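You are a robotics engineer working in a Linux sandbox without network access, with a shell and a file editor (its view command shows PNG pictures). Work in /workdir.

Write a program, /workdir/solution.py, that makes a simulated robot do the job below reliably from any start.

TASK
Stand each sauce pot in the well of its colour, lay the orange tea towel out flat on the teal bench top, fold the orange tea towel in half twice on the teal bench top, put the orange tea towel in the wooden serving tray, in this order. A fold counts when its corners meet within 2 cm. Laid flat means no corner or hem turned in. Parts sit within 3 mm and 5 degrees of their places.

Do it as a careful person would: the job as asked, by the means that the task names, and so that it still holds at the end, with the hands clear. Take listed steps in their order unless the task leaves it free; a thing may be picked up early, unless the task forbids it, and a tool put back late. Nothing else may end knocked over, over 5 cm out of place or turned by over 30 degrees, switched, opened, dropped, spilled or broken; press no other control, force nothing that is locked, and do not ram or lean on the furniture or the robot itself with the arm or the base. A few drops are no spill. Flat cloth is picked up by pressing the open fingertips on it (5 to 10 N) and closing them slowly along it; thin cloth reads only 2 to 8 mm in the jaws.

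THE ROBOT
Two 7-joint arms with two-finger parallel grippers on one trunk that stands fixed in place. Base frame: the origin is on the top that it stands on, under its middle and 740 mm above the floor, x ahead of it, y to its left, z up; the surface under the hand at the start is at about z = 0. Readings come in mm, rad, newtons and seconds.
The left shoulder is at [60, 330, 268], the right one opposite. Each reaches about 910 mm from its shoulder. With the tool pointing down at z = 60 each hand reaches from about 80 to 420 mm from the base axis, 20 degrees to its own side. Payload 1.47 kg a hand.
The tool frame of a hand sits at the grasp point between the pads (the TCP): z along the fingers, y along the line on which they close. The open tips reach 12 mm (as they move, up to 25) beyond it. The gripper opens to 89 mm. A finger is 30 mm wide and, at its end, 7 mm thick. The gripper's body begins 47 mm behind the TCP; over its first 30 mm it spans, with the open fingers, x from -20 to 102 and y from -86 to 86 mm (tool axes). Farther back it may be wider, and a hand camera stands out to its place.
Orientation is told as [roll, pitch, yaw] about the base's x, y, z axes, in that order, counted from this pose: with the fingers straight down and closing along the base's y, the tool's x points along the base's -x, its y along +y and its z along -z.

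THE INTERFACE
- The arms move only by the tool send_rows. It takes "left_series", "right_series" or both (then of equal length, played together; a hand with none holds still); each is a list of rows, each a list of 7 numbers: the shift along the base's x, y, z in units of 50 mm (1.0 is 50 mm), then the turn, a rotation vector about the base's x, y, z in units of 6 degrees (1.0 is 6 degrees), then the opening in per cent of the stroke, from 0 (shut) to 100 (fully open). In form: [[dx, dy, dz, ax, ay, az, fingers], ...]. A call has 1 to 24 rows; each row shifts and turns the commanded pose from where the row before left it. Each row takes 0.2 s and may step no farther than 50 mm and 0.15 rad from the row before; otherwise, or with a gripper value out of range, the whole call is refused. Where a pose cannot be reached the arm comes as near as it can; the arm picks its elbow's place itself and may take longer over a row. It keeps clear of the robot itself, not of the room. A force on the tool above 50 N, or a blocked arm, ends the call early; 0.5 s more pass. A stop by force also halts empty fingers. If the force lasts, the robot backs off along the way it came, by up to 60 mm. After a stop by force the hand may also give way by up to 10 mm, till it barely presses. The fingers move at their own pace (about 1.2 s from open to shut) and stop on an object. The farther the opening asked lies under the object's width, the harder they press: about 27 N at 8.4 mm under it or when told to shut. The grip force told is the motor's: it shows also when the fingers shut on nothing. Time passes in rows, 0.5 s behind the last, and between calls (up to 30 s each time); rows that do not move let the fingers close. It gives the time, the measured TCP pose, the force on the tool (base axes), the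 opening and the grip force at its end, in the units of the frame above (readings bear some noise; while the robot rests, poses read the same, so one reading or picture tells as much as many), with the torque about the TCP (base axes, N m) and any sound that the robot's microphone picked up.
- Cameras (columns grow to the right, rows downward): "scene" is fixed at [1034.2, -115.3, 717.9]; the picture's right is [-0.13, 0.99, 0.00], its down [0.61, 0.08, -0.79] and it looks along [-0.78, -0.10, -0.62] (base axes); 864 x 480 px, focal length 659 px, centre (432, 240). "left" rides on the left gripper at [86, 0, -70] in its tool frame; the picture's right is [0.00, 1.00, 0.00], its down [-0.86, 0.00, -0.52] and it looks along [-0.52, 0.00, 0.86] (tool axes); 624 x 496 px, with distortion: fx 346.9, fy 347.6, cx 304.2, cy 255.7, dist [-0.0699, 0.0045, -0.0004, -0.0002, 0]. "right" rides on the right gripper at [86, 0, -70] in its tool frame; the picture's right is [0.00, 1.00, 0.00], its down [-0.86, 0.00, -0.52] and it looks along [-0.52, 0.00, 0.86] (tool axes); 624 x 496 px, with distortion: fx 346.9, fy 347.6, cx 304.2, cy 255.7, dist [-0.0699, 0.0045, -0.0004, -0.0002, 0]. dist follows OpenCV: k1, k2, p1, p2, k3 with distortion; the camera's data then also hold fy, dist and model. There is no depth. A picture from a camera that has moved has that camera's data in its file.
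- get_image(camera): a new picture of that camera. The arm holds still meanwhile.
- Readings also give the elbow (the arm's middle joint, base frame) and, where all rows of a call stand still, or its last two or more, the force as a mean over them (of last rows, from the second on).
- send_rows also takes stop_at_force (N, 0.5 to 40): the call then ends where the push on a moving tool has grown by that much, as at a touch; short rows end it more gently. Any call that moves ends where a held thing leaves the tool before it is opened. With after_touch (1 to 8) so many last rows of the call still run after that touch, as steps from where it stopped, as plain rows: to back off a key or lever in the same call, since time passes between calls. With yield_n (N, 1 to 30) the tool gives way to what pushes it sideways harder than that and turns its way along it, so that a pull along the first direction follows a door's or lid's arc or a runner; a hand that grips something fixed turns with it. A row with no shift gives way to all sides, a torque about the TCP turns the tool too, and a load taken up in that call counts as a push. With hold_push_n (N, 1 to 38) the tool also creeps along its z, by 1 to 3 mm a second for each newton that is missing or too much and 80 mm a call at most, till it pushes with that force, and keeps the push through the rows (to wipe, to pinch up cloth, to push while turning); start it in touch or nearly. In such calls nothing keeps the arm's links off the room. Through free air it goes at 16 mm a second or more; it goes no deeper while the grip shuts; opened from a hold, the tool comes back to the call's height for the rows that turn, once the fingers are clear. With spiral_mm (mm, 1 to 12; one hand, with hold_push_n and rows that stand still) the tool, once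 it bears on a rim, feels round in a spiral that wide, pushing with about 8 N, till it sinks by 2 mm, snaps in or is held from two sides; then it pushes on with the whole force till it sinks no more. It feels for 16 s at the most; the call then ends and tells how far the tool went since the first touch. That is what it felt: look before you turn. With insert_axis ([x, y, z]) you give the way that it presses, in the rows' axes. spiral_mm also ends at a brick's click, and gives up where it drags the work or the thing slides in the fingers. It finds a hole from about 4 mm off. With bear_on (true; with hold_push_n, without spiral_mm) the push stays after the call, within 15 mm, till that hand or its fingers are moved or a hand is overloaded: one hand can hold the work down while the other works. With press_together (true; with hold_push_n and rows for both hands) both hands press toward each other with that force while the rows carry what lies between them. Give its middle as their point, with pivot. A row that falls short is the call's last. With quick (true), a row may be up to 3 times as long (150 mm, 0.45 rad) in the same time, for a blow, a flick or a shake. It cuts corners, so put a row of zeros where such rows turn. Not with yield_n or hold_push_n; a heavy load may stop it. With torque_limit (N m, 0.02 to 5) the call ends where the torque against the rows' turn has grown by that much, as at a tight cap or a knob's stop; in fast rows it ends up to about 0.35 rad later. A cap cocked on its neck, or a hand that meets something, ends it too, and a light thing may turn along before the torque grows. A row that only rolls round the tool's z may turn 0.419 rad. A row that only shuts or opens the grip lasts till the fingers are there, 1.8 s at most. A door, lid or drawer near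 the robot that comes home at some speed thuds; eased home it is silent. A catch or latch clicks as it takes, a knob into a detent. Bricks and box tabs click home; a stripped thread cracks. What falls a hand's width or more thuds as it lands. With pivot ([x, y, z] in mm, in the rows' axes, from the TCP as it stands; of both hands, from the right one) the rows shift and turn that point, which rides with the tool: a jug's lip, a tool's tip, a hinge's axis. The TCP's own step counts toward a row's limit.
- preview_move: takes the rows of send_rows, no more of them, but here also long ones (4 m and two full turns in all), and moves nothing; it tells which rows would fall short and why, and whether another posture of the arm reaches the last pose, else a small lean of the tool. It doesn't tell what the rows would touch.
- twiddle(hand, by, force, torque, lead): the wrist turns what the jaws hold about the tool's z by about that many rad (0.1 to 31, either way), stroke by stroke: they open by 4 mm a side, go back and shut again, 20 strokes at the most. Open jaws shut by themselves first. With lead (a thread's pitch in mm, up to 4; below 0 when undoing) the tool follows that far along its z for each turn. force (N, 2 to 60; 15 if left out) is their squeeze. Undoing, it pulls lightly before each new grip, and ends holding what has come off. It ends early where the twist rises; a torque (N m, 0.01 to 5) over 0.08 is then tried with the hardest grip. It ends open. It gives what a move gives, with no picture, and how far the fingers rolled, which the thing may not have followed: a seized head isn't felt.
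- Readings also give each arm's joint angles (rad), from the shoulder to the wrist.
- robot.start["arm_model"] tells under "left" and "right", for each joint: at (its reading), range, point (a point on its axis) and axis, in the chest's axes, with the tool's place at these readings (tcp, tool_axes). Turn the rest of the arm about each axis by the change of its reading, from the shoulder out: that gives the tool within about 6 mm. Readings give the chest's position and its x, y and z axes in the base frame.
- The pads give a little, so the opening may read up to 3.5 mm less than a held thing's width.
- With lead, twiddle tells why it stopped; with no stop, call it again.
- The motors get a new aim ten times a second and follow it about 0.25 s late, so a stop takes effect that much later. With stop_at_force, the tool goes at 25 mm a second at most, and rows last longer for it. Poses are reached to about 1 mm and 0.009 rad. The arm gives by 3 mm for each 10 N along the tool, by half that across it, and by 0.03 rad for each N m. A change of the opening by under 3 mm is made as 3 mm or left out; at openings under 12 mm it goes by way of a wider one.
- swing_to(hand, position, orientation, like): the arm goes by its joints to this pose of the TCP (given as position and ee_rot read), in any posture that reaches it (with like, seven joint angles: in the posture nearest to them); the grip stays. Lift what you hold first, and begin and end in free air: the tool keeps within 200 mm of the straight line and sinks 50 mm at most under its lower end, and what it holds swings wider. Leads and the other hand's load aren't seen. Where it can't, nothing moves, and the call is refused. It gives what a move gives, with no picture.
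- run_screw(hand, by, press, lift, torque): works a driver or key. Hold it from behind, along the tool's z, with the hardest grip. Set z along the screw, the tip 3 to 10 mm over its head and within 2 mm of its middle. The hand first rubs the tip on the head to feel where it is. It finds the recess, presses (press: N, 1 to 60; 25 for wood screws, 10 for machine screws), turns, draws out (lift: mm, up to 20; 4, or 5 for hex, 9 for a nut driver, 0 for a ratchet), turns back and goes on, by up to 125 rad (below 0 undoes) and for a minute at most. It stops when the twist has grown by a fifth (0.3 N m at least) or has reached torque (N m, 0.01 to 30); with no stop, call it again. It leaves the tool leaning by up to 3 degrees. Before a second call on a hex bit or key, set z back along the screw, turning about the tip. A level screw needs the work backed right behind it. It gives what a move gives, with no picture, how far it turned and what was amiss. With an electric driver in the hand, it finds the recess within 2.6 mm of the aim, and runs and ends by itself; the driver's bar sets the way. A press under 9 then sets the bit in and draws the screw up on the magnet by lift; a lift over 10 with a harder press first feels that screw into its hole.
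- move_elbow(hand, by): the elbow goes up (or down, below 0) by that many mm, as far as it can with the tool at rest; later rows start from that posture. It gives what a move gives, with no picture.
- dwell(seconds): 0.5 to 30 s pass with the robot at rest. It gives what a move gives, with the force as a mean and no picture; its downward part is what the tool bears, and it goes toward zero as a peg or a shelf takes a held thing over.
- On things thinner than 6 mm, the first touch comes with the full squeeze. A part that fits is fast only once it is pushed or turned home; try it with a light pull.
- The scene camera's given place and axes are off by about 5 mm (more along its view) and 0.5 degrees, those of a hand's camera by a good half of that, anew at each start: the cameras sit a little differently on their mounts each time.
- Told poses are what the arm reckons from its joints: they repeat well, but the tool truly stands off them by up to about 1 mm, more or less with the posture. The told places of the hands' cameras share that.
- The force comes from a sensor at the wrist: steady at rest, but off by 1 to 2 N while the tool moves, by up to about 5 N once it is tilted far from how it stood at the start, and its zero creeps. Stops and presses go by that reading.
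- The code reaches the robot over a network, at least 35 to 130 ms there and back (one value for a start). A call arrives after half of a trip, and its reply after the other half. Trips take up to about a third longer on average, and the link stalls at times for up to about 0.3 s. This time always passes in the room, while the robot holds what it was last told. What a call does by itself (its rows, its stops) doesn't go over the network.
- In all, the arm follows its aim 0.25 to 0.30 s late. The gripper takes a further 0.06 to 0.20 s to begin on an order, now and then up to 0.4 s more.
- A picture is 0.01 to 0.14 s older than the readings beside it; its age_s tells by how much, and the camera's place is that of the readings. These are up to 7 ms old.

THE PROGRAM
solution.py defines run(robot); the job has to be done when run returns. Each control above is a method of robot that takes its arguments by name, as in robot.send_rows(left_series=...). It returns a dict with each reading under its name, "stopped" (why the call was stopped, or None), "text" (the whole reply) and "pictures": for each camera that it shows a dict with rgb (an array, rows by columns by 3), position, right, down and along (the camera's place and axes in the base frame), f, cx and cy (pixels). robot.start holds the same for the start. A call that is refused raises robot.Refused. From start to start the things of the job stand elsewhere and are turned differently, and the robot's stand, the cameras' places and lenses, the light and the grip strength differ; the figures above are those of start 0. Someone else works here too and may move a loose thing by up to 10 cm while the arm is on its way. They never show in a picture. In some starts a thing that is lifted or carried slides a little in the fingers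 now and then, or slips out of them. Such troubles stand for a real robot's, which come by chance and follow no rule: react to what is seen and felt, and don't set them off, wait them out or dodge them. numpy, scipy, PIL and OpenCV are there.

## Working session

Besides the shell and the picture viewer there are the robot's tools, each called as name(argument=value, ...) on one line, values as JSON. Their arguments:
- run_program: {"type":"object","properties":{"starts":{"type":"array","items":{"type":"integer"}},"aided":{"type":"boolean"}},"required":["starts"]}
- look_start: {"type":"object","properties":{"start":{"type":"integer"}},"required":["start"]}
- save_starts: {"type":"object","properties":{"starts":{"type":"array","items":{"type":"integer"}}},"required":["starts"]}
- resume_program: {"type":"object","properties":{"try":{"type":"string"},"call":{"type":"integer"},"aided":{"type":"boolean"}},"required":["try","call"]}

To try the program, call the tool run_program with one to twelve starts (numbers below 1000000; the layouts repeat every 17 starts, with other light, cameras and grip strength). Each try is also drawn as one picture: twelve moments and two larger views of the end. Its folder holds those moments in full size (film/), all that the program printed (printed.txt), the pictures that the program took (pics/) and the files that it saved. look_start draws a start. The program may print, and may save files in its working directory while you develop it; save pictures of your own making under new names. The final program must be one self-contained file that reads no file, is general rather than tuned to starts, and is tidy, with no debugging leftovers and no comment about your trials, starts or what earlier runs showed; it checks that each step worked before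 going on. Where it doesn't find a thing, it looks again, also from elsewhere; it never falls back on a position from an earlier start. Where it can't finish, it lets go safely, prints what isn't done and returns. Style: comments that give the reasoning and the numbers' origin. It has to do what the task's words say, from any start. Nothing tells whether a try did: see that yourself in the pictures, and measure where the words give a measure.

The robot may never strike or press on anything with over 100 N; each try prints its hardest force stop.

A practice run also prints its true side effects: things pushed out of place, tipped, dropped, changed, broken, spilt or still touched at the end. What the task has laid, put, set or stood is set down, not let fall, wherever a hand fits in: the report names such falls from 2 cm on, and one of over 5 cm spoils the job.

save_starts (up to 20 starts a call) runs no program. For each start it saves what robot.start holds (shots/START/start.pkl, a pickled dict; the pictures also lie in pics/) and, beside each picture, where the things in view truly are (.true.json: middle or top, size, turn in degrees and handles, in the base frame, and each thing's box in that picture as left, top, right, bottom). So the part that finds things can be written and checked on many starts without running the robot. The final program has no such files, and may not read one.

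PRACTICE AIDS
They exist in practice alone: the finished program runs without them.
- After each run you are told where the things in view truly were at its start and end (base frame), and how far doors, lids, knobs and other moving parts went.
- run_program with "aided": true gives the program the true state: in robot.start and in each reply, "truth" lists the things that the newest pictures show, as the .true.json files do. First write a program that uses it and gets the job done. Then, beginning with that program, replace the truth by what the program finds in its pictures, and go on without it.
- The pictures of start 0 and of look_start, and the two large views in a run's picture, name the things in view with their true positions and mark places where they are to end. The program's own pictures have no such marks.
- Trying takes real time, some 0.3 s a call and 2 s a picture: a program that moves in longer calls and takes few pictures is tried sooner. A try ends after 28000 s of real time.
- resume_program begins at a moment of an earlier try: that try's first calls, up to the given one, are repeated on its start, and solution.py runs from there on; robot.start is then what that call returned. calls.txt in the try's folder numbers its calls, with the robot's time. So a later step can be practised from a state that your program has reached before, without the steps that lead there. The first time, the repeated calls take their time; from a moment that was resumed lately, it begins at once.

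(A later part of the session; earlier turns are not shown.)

View /workdir/v/a.png

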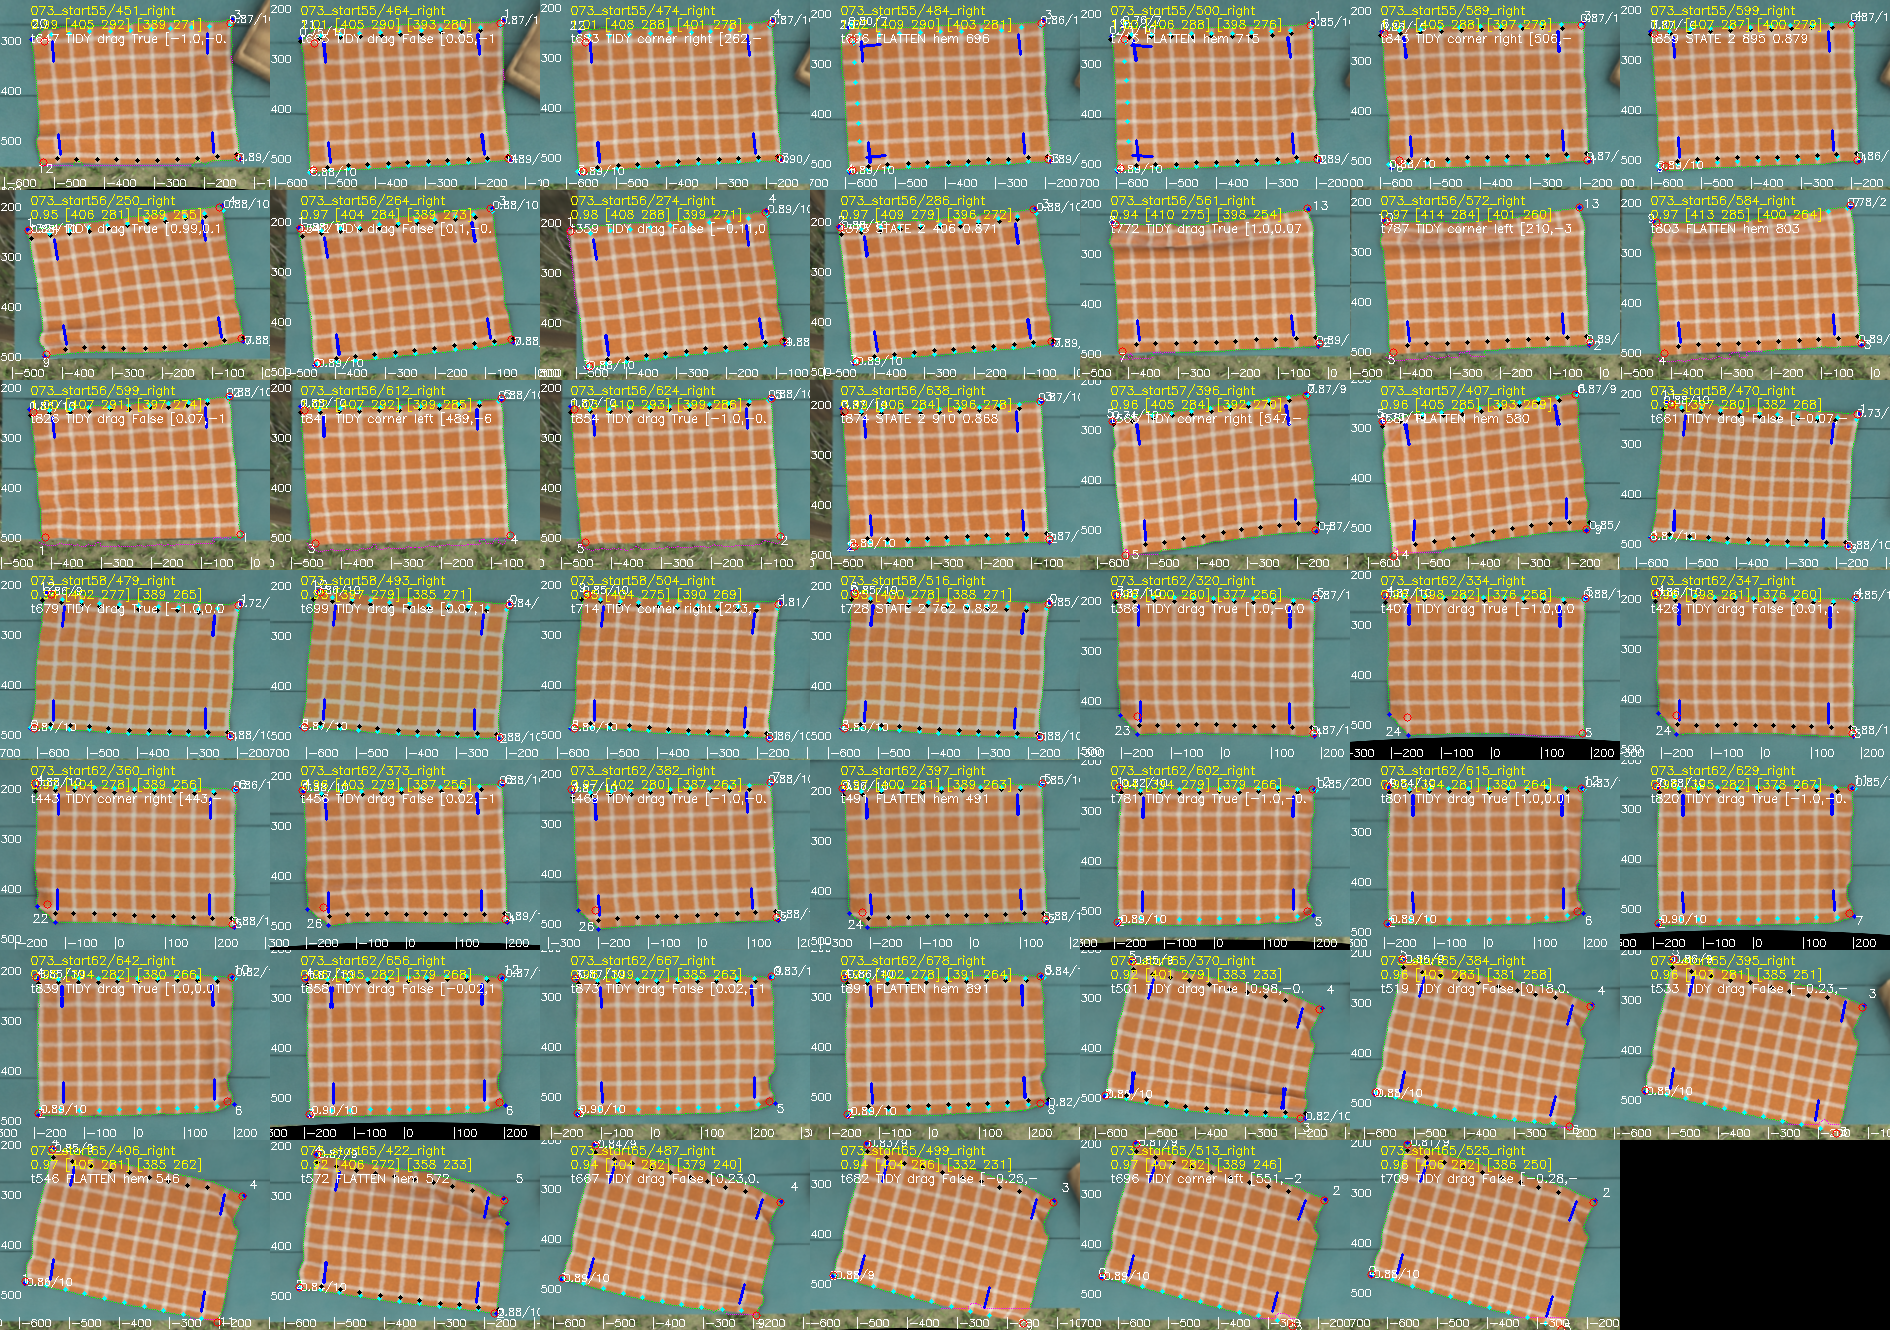

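```bash
cd /workdir; sed -n 14,50p runs/073_start51/log.txt | sed -E 's/\[\[-1[^(]*\(/(/' | cut -c1-260; echo; grep -vE "^   swivel" runs/073_start53/log.txt | sed -E 's/\[\[-1[^(]*\(/(/' | sed -n 16,44p | cut -c1-250
```

```text
take yellow right 0.889 [3,-208] [9,-206] {[4,-208,30] 0}
   STOP 72 stopped in row 4 (right hand): the held thing left the tool; the commanded pose is now the measured one
   no travel 72 right [99,-204,148] [201,-77,151] 135 [30.0,0.0]
   swivel right 1.62 0.0446 1.04
survey 123 ([334,31] 237) ((458 -442 85.1 0 40) (458 -442 47.3 0 90)) ((green ([227,-89] 6)) (red ([142,-230] 0)) (white ([128,-591] 0)) (yellow ([72,-140] 0)))
   swivel right 4.83 0.126 0.592
shape yellow 0.42 0.0533 [69,-161,76] 0.167 0.0227
inspect yellow right [72,-140] ([69,-161] 75.6) {[68,-161,17] 89} 137
   swivel right 108 6.04 0.707
   swivel right 5.66 0.123 0.656
   swivel right 98 1.45 0.475
   swivel right 2.92 1.88 0.398
   swivel right 3.84 1.16 0.656
shape yellow 0.443 0.0541 [67,-162,76] 0.172 0.00778
inspect yellow right [69,-161] ([67,-162] 75.5) {[68,-161,17] 89} 156
raise yellow right [72,-142,32] 256 25 [176,79,50] 254 -65 56 156
shape yellow 0.357 0.0407 [67,-163,76] 0.0841 0.0234
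   swivel right 404038 3.62 0.793
lowered [0.16,0.92,0.27] [-0.6,-1.3,5.3] False
   OFF 126 right [161,28,74] [157,15,82] 254 [-65.2,0.1]
   no travel 126 right [161,28,74] [328,-627,380] 132 [0.0,0.0]
   OFF 127 right [161,28,73] [141,-41,108] 254 [-64.8,0.5]
   STOP 128 stopped (right hand): the force on the tool passed its limit at 50 N (the readings are from after the stop); t
   swivel left 52.7 2.06 0.847
shape yellow 0.0608 0.373 [222,113,206] 0.141 0.012
inspect yellow left [178,88] ([225,114] None) {[226,114,30] 0} 192
   swivel left 1.97 0.063 0.731
shape yellow 0.0801 0.429 [231,109,149] 0.088 0.0355
inspect yellow left [225,114] ([224,113] None) {[226,114,30] 0} 201
plan yellow left [224,113,56] 147 0 [187,-63,62] 118 201
take yellow left 1 [225,114] [224,113] {[226,114,30] 0}
   STOP 147 stopped in row 5 (left hand): the held thing left the tool; the commanded pose is now the measured one
   no travel 147 left [165,-23,143] [165,-22,144] 118 [0.0,0.0]
   swivel left 3.71 0.443 0.523
   swivel right 1.53 0.0316 0.27
survey 236 ([463,-110] 241) ((458 -442 85.1 0 40) (458 -442 47.3 0 90)) ((green ([366,-235] 6)) (red ([142,-231] 0)) (white ([128,-591] 0)) (yellow ([176,0] 0)))
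   swivel left 4.11 0.722 0.849

plan red right [19,-229,53] 406 -42 [473,139,59] 239 159
take red right 1 [11,-234] [14,-234] {[10,-235,30] 0}
   short 119 ((right [16,-229,53] 406 [-42.0,0.0])) right hand would fall short: row 2 (row 2: the arm would meet the robot's body; short by 24.0 mm and 0.0 rad; no clear posture reaches the last pose from here)
plan red left [7,-231,55] -35 30 [480,147,61] 216 172
   short 123 ((left [-24,-209,120] -35 [30.0,0.0])) left hand would fall short: row 6, 7 (row 6: the arm would meet the other arm; short by 4.0 mm and 0.017 rad; another posture of the arm reaches the last pose)
   no travel 123 left [328,627,381] [-24,-209,120] -35 [30.0,0.0]
shape red 0.041 0.269 [8,-236,39] 0.13 0.0129
inspect red right [11,-234] ([10,-235] None) {[10,-235,30] 0} 191
plan red right [15,-230,53] 408 -42 [473,139,59] 239 191
take red right 1 [11,-233] [10,-235] {[10,-235,30] 0}
   short 131 ((right [15,-229,53] 408 [-42.0,0.0])) right hand would fall short: row 2 (row 2: the arm would meet the robot's body; short by 21.0 mm and 0.0 rad; no clear posture reaches the last pose from here)
shape red 0.0421 0.27 [8,-236,38] 0.122 0.0149
inspect red right [11,-233] ([11,-234] None) {[10,-235,30] 0} 195
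plan red left [5,-231,53] -35 42 [482,147,59] 206 195
   short 138 ((left [-36,-202,109] -35 [42.0,0.0])) left hand would fall short: row 5, 6, 7 (row 5: the arm would meet the other arm; short by 27.0 mm and 0.105 rad; another posture of the arm reaches the last pose)
   no travel 138 left [328,627,381] [-36,-202,109] -35 [42.0,0.0]
shape red 0.0468 0.275 [8,-236,39] 0.131 0.0136
inspect red right [11,-234] ([10,-234] None) {[10,-235,30] 0} 218
plan red right [15,-230,53] 408 -42 [473,139,59] 239 218
take red right 1 [11,-233] [10,-234] {[10,-235,30] 0}
   short 146 ((right [15,-229,53] 408 [-42.0,0.0])) right hand would fall short: row 2 (row 2: the arm would meet the robot's body; short by 21.0 mm and 0.0 rad; no clear posture reaches the last pose from here)
shape red 0.0444 0.265 [8,-236,38] 0.125 0.0144
inspect red right [11,-233] ([10,-234] None) {[10,-235,30] 0} 223
plan red left [6,-232,55] -35 30 [480,147,61] 216 223
   short 153 ((left [-25,-210,120] -35 [30.0,0.0])) left hand would fall short: row 6, 7 (row 6: the arm would meet the other arm; short by 5.0 mm and 0.017 rad; another posture of the arm reaches the last pose)
   no travel 153 left [328,627,381] [-25,-210,120] -35 [30.0,0.0]
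shape red 0.0453 0.274 [8,-236,38] 0.12 0.0123
inspect red right [10,-234] ([10,-234] None) {[10,-235,30] 0} 245
plan red left [5,-231,53] -35 42 [482,147,59] 206 245
```

View /workdir/runs/073_start51/film.png

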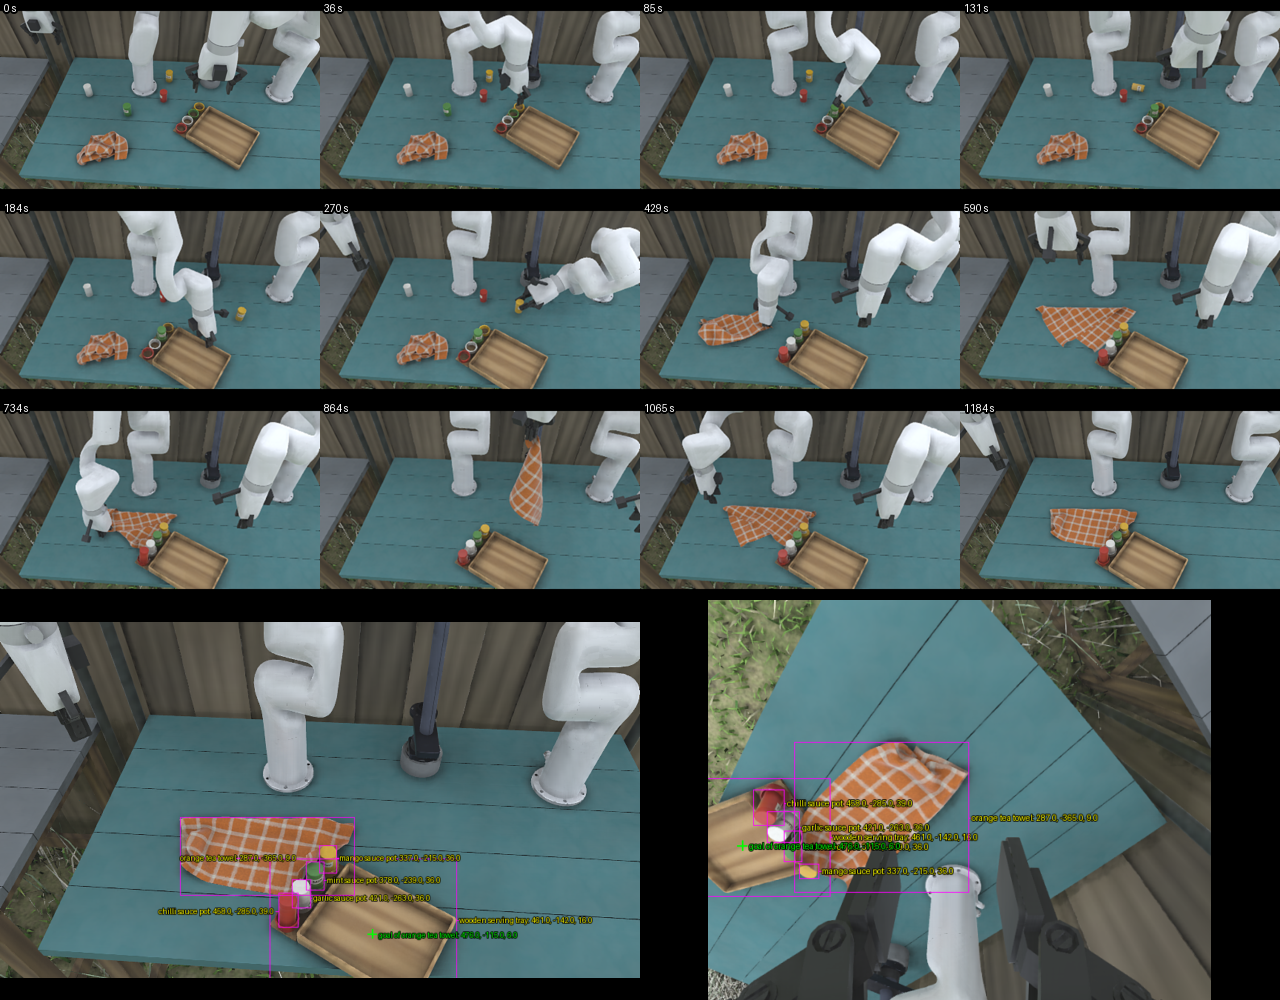

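```bash
cd /workdir; python3 dev/pv3.py v/a.png 6 1.7 0.0 "STATE [123]" 073_start{55,56,58,60,64,65,67}; for s in 55 56 60 64; do echo == $s; grep -A1 -E "^STATE 1" runs/073_start$s/log.txt | grep pinch | cut -c1-150;  grep -B1 -E "^STATE [12]" runs/073_start$s/log.txt | grep pic | sed -E 's/.*\{/{/' | head -4; done
```

```text
== 55
  pinch ((left [366,-215,2] 92.5 2.9) (right [381,-575,2] 92.5 2.9)) 877
{17 [[500,-190,2],[512,-574,17],[247,-596,1],[229,-202,1]] 0.99}
{18 [[428,-187,3],[422,-576,18],[425,-586,4],[425,-190,1]] 0.51}
{18 [[428,-187,3],[422,-576,18],[425,-586,4],[425,-190,1]] 0.51}
{18 [[428,-187,3],[422,-576,18],[425,-586,4],[425,-190,1]] 0.51}
== 56
  pinch ((left [309,-70,3] 94.8 3) (right [342,-441,2] 94.9 3)) 386
  pinch ((left [333,-86,3] 92 3) (right [347,-452,2] 92.5 4.1)) 891
{10 [[210,-471,9],[175,-84,1],[438,-48,1],[479,-439,1]] 0.98}
{12 [[345,-452,1],[384,-58,1],[388,-51,3],[352,-446,5]] 0.52}
{10 [[470,-67,5],[484,-457,1],[214,-476,10],[193,-85,2]] 0.99}
{16 [[390,-53,8],[348,-445,2],[345,-453,1],[387,-57,1]] 0.51}
== 60
  pinch ((left [365,-80,2] 94.7 2.3) (right [398,-441,2] 94.9 2.9)) 590
{32 [[500,-55,1],[532,-442,7],[262,-471,1],[238,-88,32]] 0.99}
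{15 [[412,-57,1],[410,-448,8],[406,-454,5],[360,-108,1]] 0.51}
== 64
  pinch ((left [309,-117,2] 94.8 2.9) (right [345,-482,2] 95.2 2.3)) 1069
{14 [[177,-110,1],[218,-497,13],[481,-482,1],[444,-96,1]] 0.98}
{23 [[359,-121,5],[358,-515,1],[363,-515,3],[353,-145,3]] 0.52}
```

View /workdir/v/a.png

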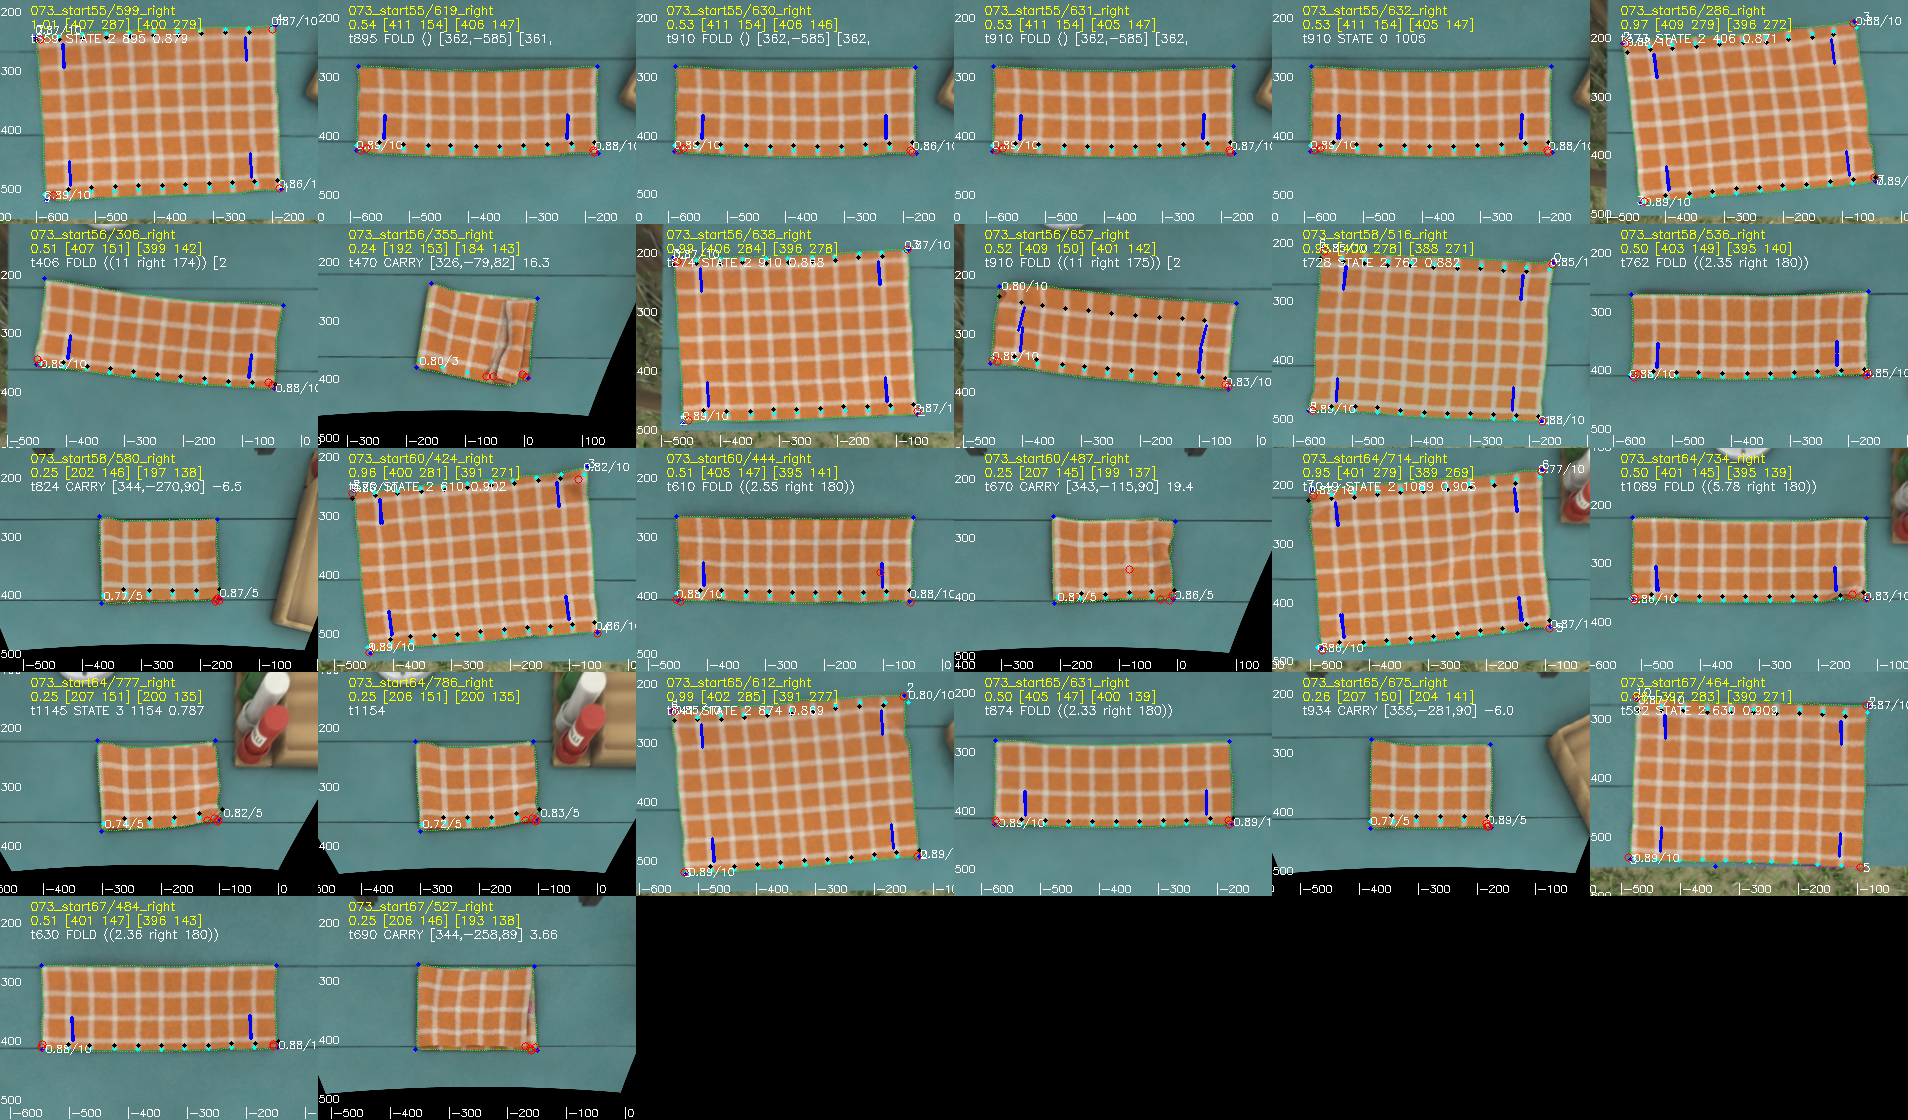

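```bash
cd /workdir; f(){ sed -n "/$2/,/$3/p" runs/073_start$1/log.txt | grep -vE "^   swivel|^  hem|^survey" | sed -E 's/^(  pic #[0-9]+ [a-z]+ t [0-9]+ \([0-9.]+).*\{/\1 {/' | cut -c1-${4:-230}; }; f 56 "^STATE 2 406" "^STATE 3"; f 56 "^STATE 2 910" "^STATE 0"; echo; f 62 "FLATTEN hem 491" "^STATE"; echo; f 55 "FLATTEN hem 696" "^STATE"; echo; f 67 "  landing" "FLATTEN trailed" 260 | head -24
```

```text
STATE 2 406 0.871
SPREAD 2 (10 8) [[345,-452,1],[384,-58,1],[388,-51,3],[352,-446,5]]
  close 2 #43 right {12 [[345,-452,1],[384,-58,1],[388,-51,3],[352,-446,5]] 0.52}
  close 2 #44 right {12 [[345,-452,1],[384,-58,1],[388,-51,3],[352,-446,5]] 0.52}
FOLD ((11 right 174)) [281,-436] [324,-38] 416
  balance 56/1.50:-0.44(16) 56/1.65:-0.49(18) 56/1.82:-0.50(18) 56/2.00:-0.45(18) 56/2.15:-0.44(18) 56/2.31:-0.40(18) 50/2.45:-0.35(15) 46/2.57:-0.36(16) 38/2.70:-0.33(19) 35/2.81:-0.43(19) 27/2.96:-0.49(19) 24/3.13:-0.20(18) 18/3
  pinch ((right [291,-391,4] 174 3.7)) 447
   OFF 296 right [288,-391,34] [293,-395,42] 174 [5.9,-8.4]
  scene #46 298 {37 [[384,-132,14],[385,-57,1],[388,-50,3],[368,-131,33]] 0.25} (40 3.7)
  scene #47 303 {33 [[392,-79,7],[392,-5,1],[396,1,3],[390,-75,16]] 0.25} (40 43.7)
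  pat right 0 0
  scene #48 310 {25 [[395,-67,8],[392,-5,2],[396,2,4],[395,-54,21]] 0.25} (40 88.8)
  pic #49 right t 470 (0.234 {25 [[395,-67,8],[392,-5,2],[396,2,4],[395,-54,21]] 0.25}
STATE 3 470 0.683
STATE 2 910 0.868
SPREAD 2 (9 9) [[390,-53,8],[348,-445,2],[345,-453,1],[387,-57,1]]
  close 2 #92 right {16 [[390,-53,8],[348,-445,2],[345,-453,1],[387,-57,1]] 0.51}
  close 2 #93 right {16 [[390,-53,8],[348,-445,2],[345,-453,1],[387,-57,1]] 0.51}
FOLD ((11 right 175)) [284,-443] [321,-42] 921
  balance 55/1.50:0.25(16) 50/1.41:0.18(20) 45/1.35:0.03(16) 38/1.34:0.10(20) 33/1.30:-0.26(16) 28/1.39:-0.02(15) 23/1.40:-0.05(18) 17/1.42:-0.31(19) 15/1.53:-0.18(18)
  pinch ((right [292,-396,3] 174 12.9)) 941
   OFF 627 right [289,-396,34] [294,-399,42] 174 [5.8,-4.4]
  scene #95 629 {37 [[390,-56,9],[369,-89,33],[375,-226,5],[387,-60,1]] 0.3} (39.6 12.6)
  scene #96 634 {36 [[391,-54,7],[382,-41,8],[377,-187,6],[387,-57,1]] 0.28} (39.6 44.4)
  pat right 0 0
  scene #97 641 {36 [[391,-54,7],[382,-41,8],[377,-187,6],[388,-57,1]] 0.28} (39.6 88.8)
  pic #98 right t 966 (0.275 {36 [[391,-54,7],[382,-41,8],[377,-187,6],[388,-57,1]] 0.28}
STATE 0 966 

FLATTEN hem 491
  pinch ((right [232,-213,5] 91.7 2.4) (left [222,88,2] 91.9 2.7)) 507
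  span 302 1 (2.4 2.4) 515
   short 367 ((left [438,146,66] 90 [0.0,0.0]) (right [438,-156,66] 90 [0.0,0.0])) left hand would fall short: row 3 (row 3: the arm would meet the other arm; short by 45.0 mm and 0.122 rad; another posture of the arm reaches the 
  lay -15 0
   STOP 369 stopped in row 5 (left hand): the arm was blocked (arm near the other arm); the commanded pose is now the meas
  pic #51 right t 531 (0.268 {36 [[348,188,8],[343,-151,3],[326,-185,16],[344,183,7]] 0.29}
STATE 0 531 

FLATTEN hem 696
  pinch ((right [278,-566,2] 92.4 0.5) (left [262,-260,2] 92.3 1.3)) 706
  pic #62 right t 715 (0.964 {11 [[223,-214,5],[251,-586,1],[510,-594,7],[491,-200,1]] 0.98}
STATE 0 715 

  landing [-0.05,-1.0] (([281,320,262] -74.3 [-2.2,-7.7]) ([272,136,47] -68.6 [0.0,-20.0])) 270
  scene #83 528 {264 [[227,337,248],[224,325,254],[220,330,256],[222,330,264]] 0.05} (88.8 4.5)
  scene #84 530 {50 [[215,149,36],[213,137,41],[209,140,45],[212,139,49]] 0.24} (88.8 4.5)
  scene #85 534 {24 [[212,137,14],[208,120,11],[206,119,14],[209,117,15]] 0.27} (88.8 24.3)
  pic #86 left t 783 (0.207 {24 [[212,137,14],[208,120,11],[206,119,14],[209,117,15]] 0.27}
SPREAD 4 (20) [[212,137,14],[208,120,11],[206,119,14],[209,117,15]]
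  close 4 #87 left {24 [[212,137,14],[208,120,11],[206,119,14],[209,117,15]] 0.27}
  pinch ((right [276,223,8] 248 7.2)) 811
  pic #88 right t 830 (0.182 {53 [[281,-245,1],[363,-260,1],[377,-348,6],[323,-309,1]] 0.19}
STATE 0 830 
FLATTEN heap 830
  pic #89 right t 832 (0.173 {53 [[281,-245,1],[363,-260,1],[377,-348,6],[323,-309,1]] 0.19}
  end right ([461,-234] [439,-247] True) ([459,-236] [438,-248] True)
  pinch ((right [440,-247,2] 208 3.3)) 845
  pic #90 left t 860 (0.147 {185 [[399,-458,27],[401,-559,7],[297,-457,8],[302,-446,1]] 0.15}
  length 162
  pic #91 right t 871 (0.212 {55 [[396,-437,23],[381,-537,1],[297,-458,6],[302,-446,1]] 0.2}
  pic #92 right t 872 (0.211 {55 [[396,-437,23],[381,-537,1],[297,-458,6],[302,-446,1]] 0.2}
STATE 0 872 
FLATTEN trailed 872
```

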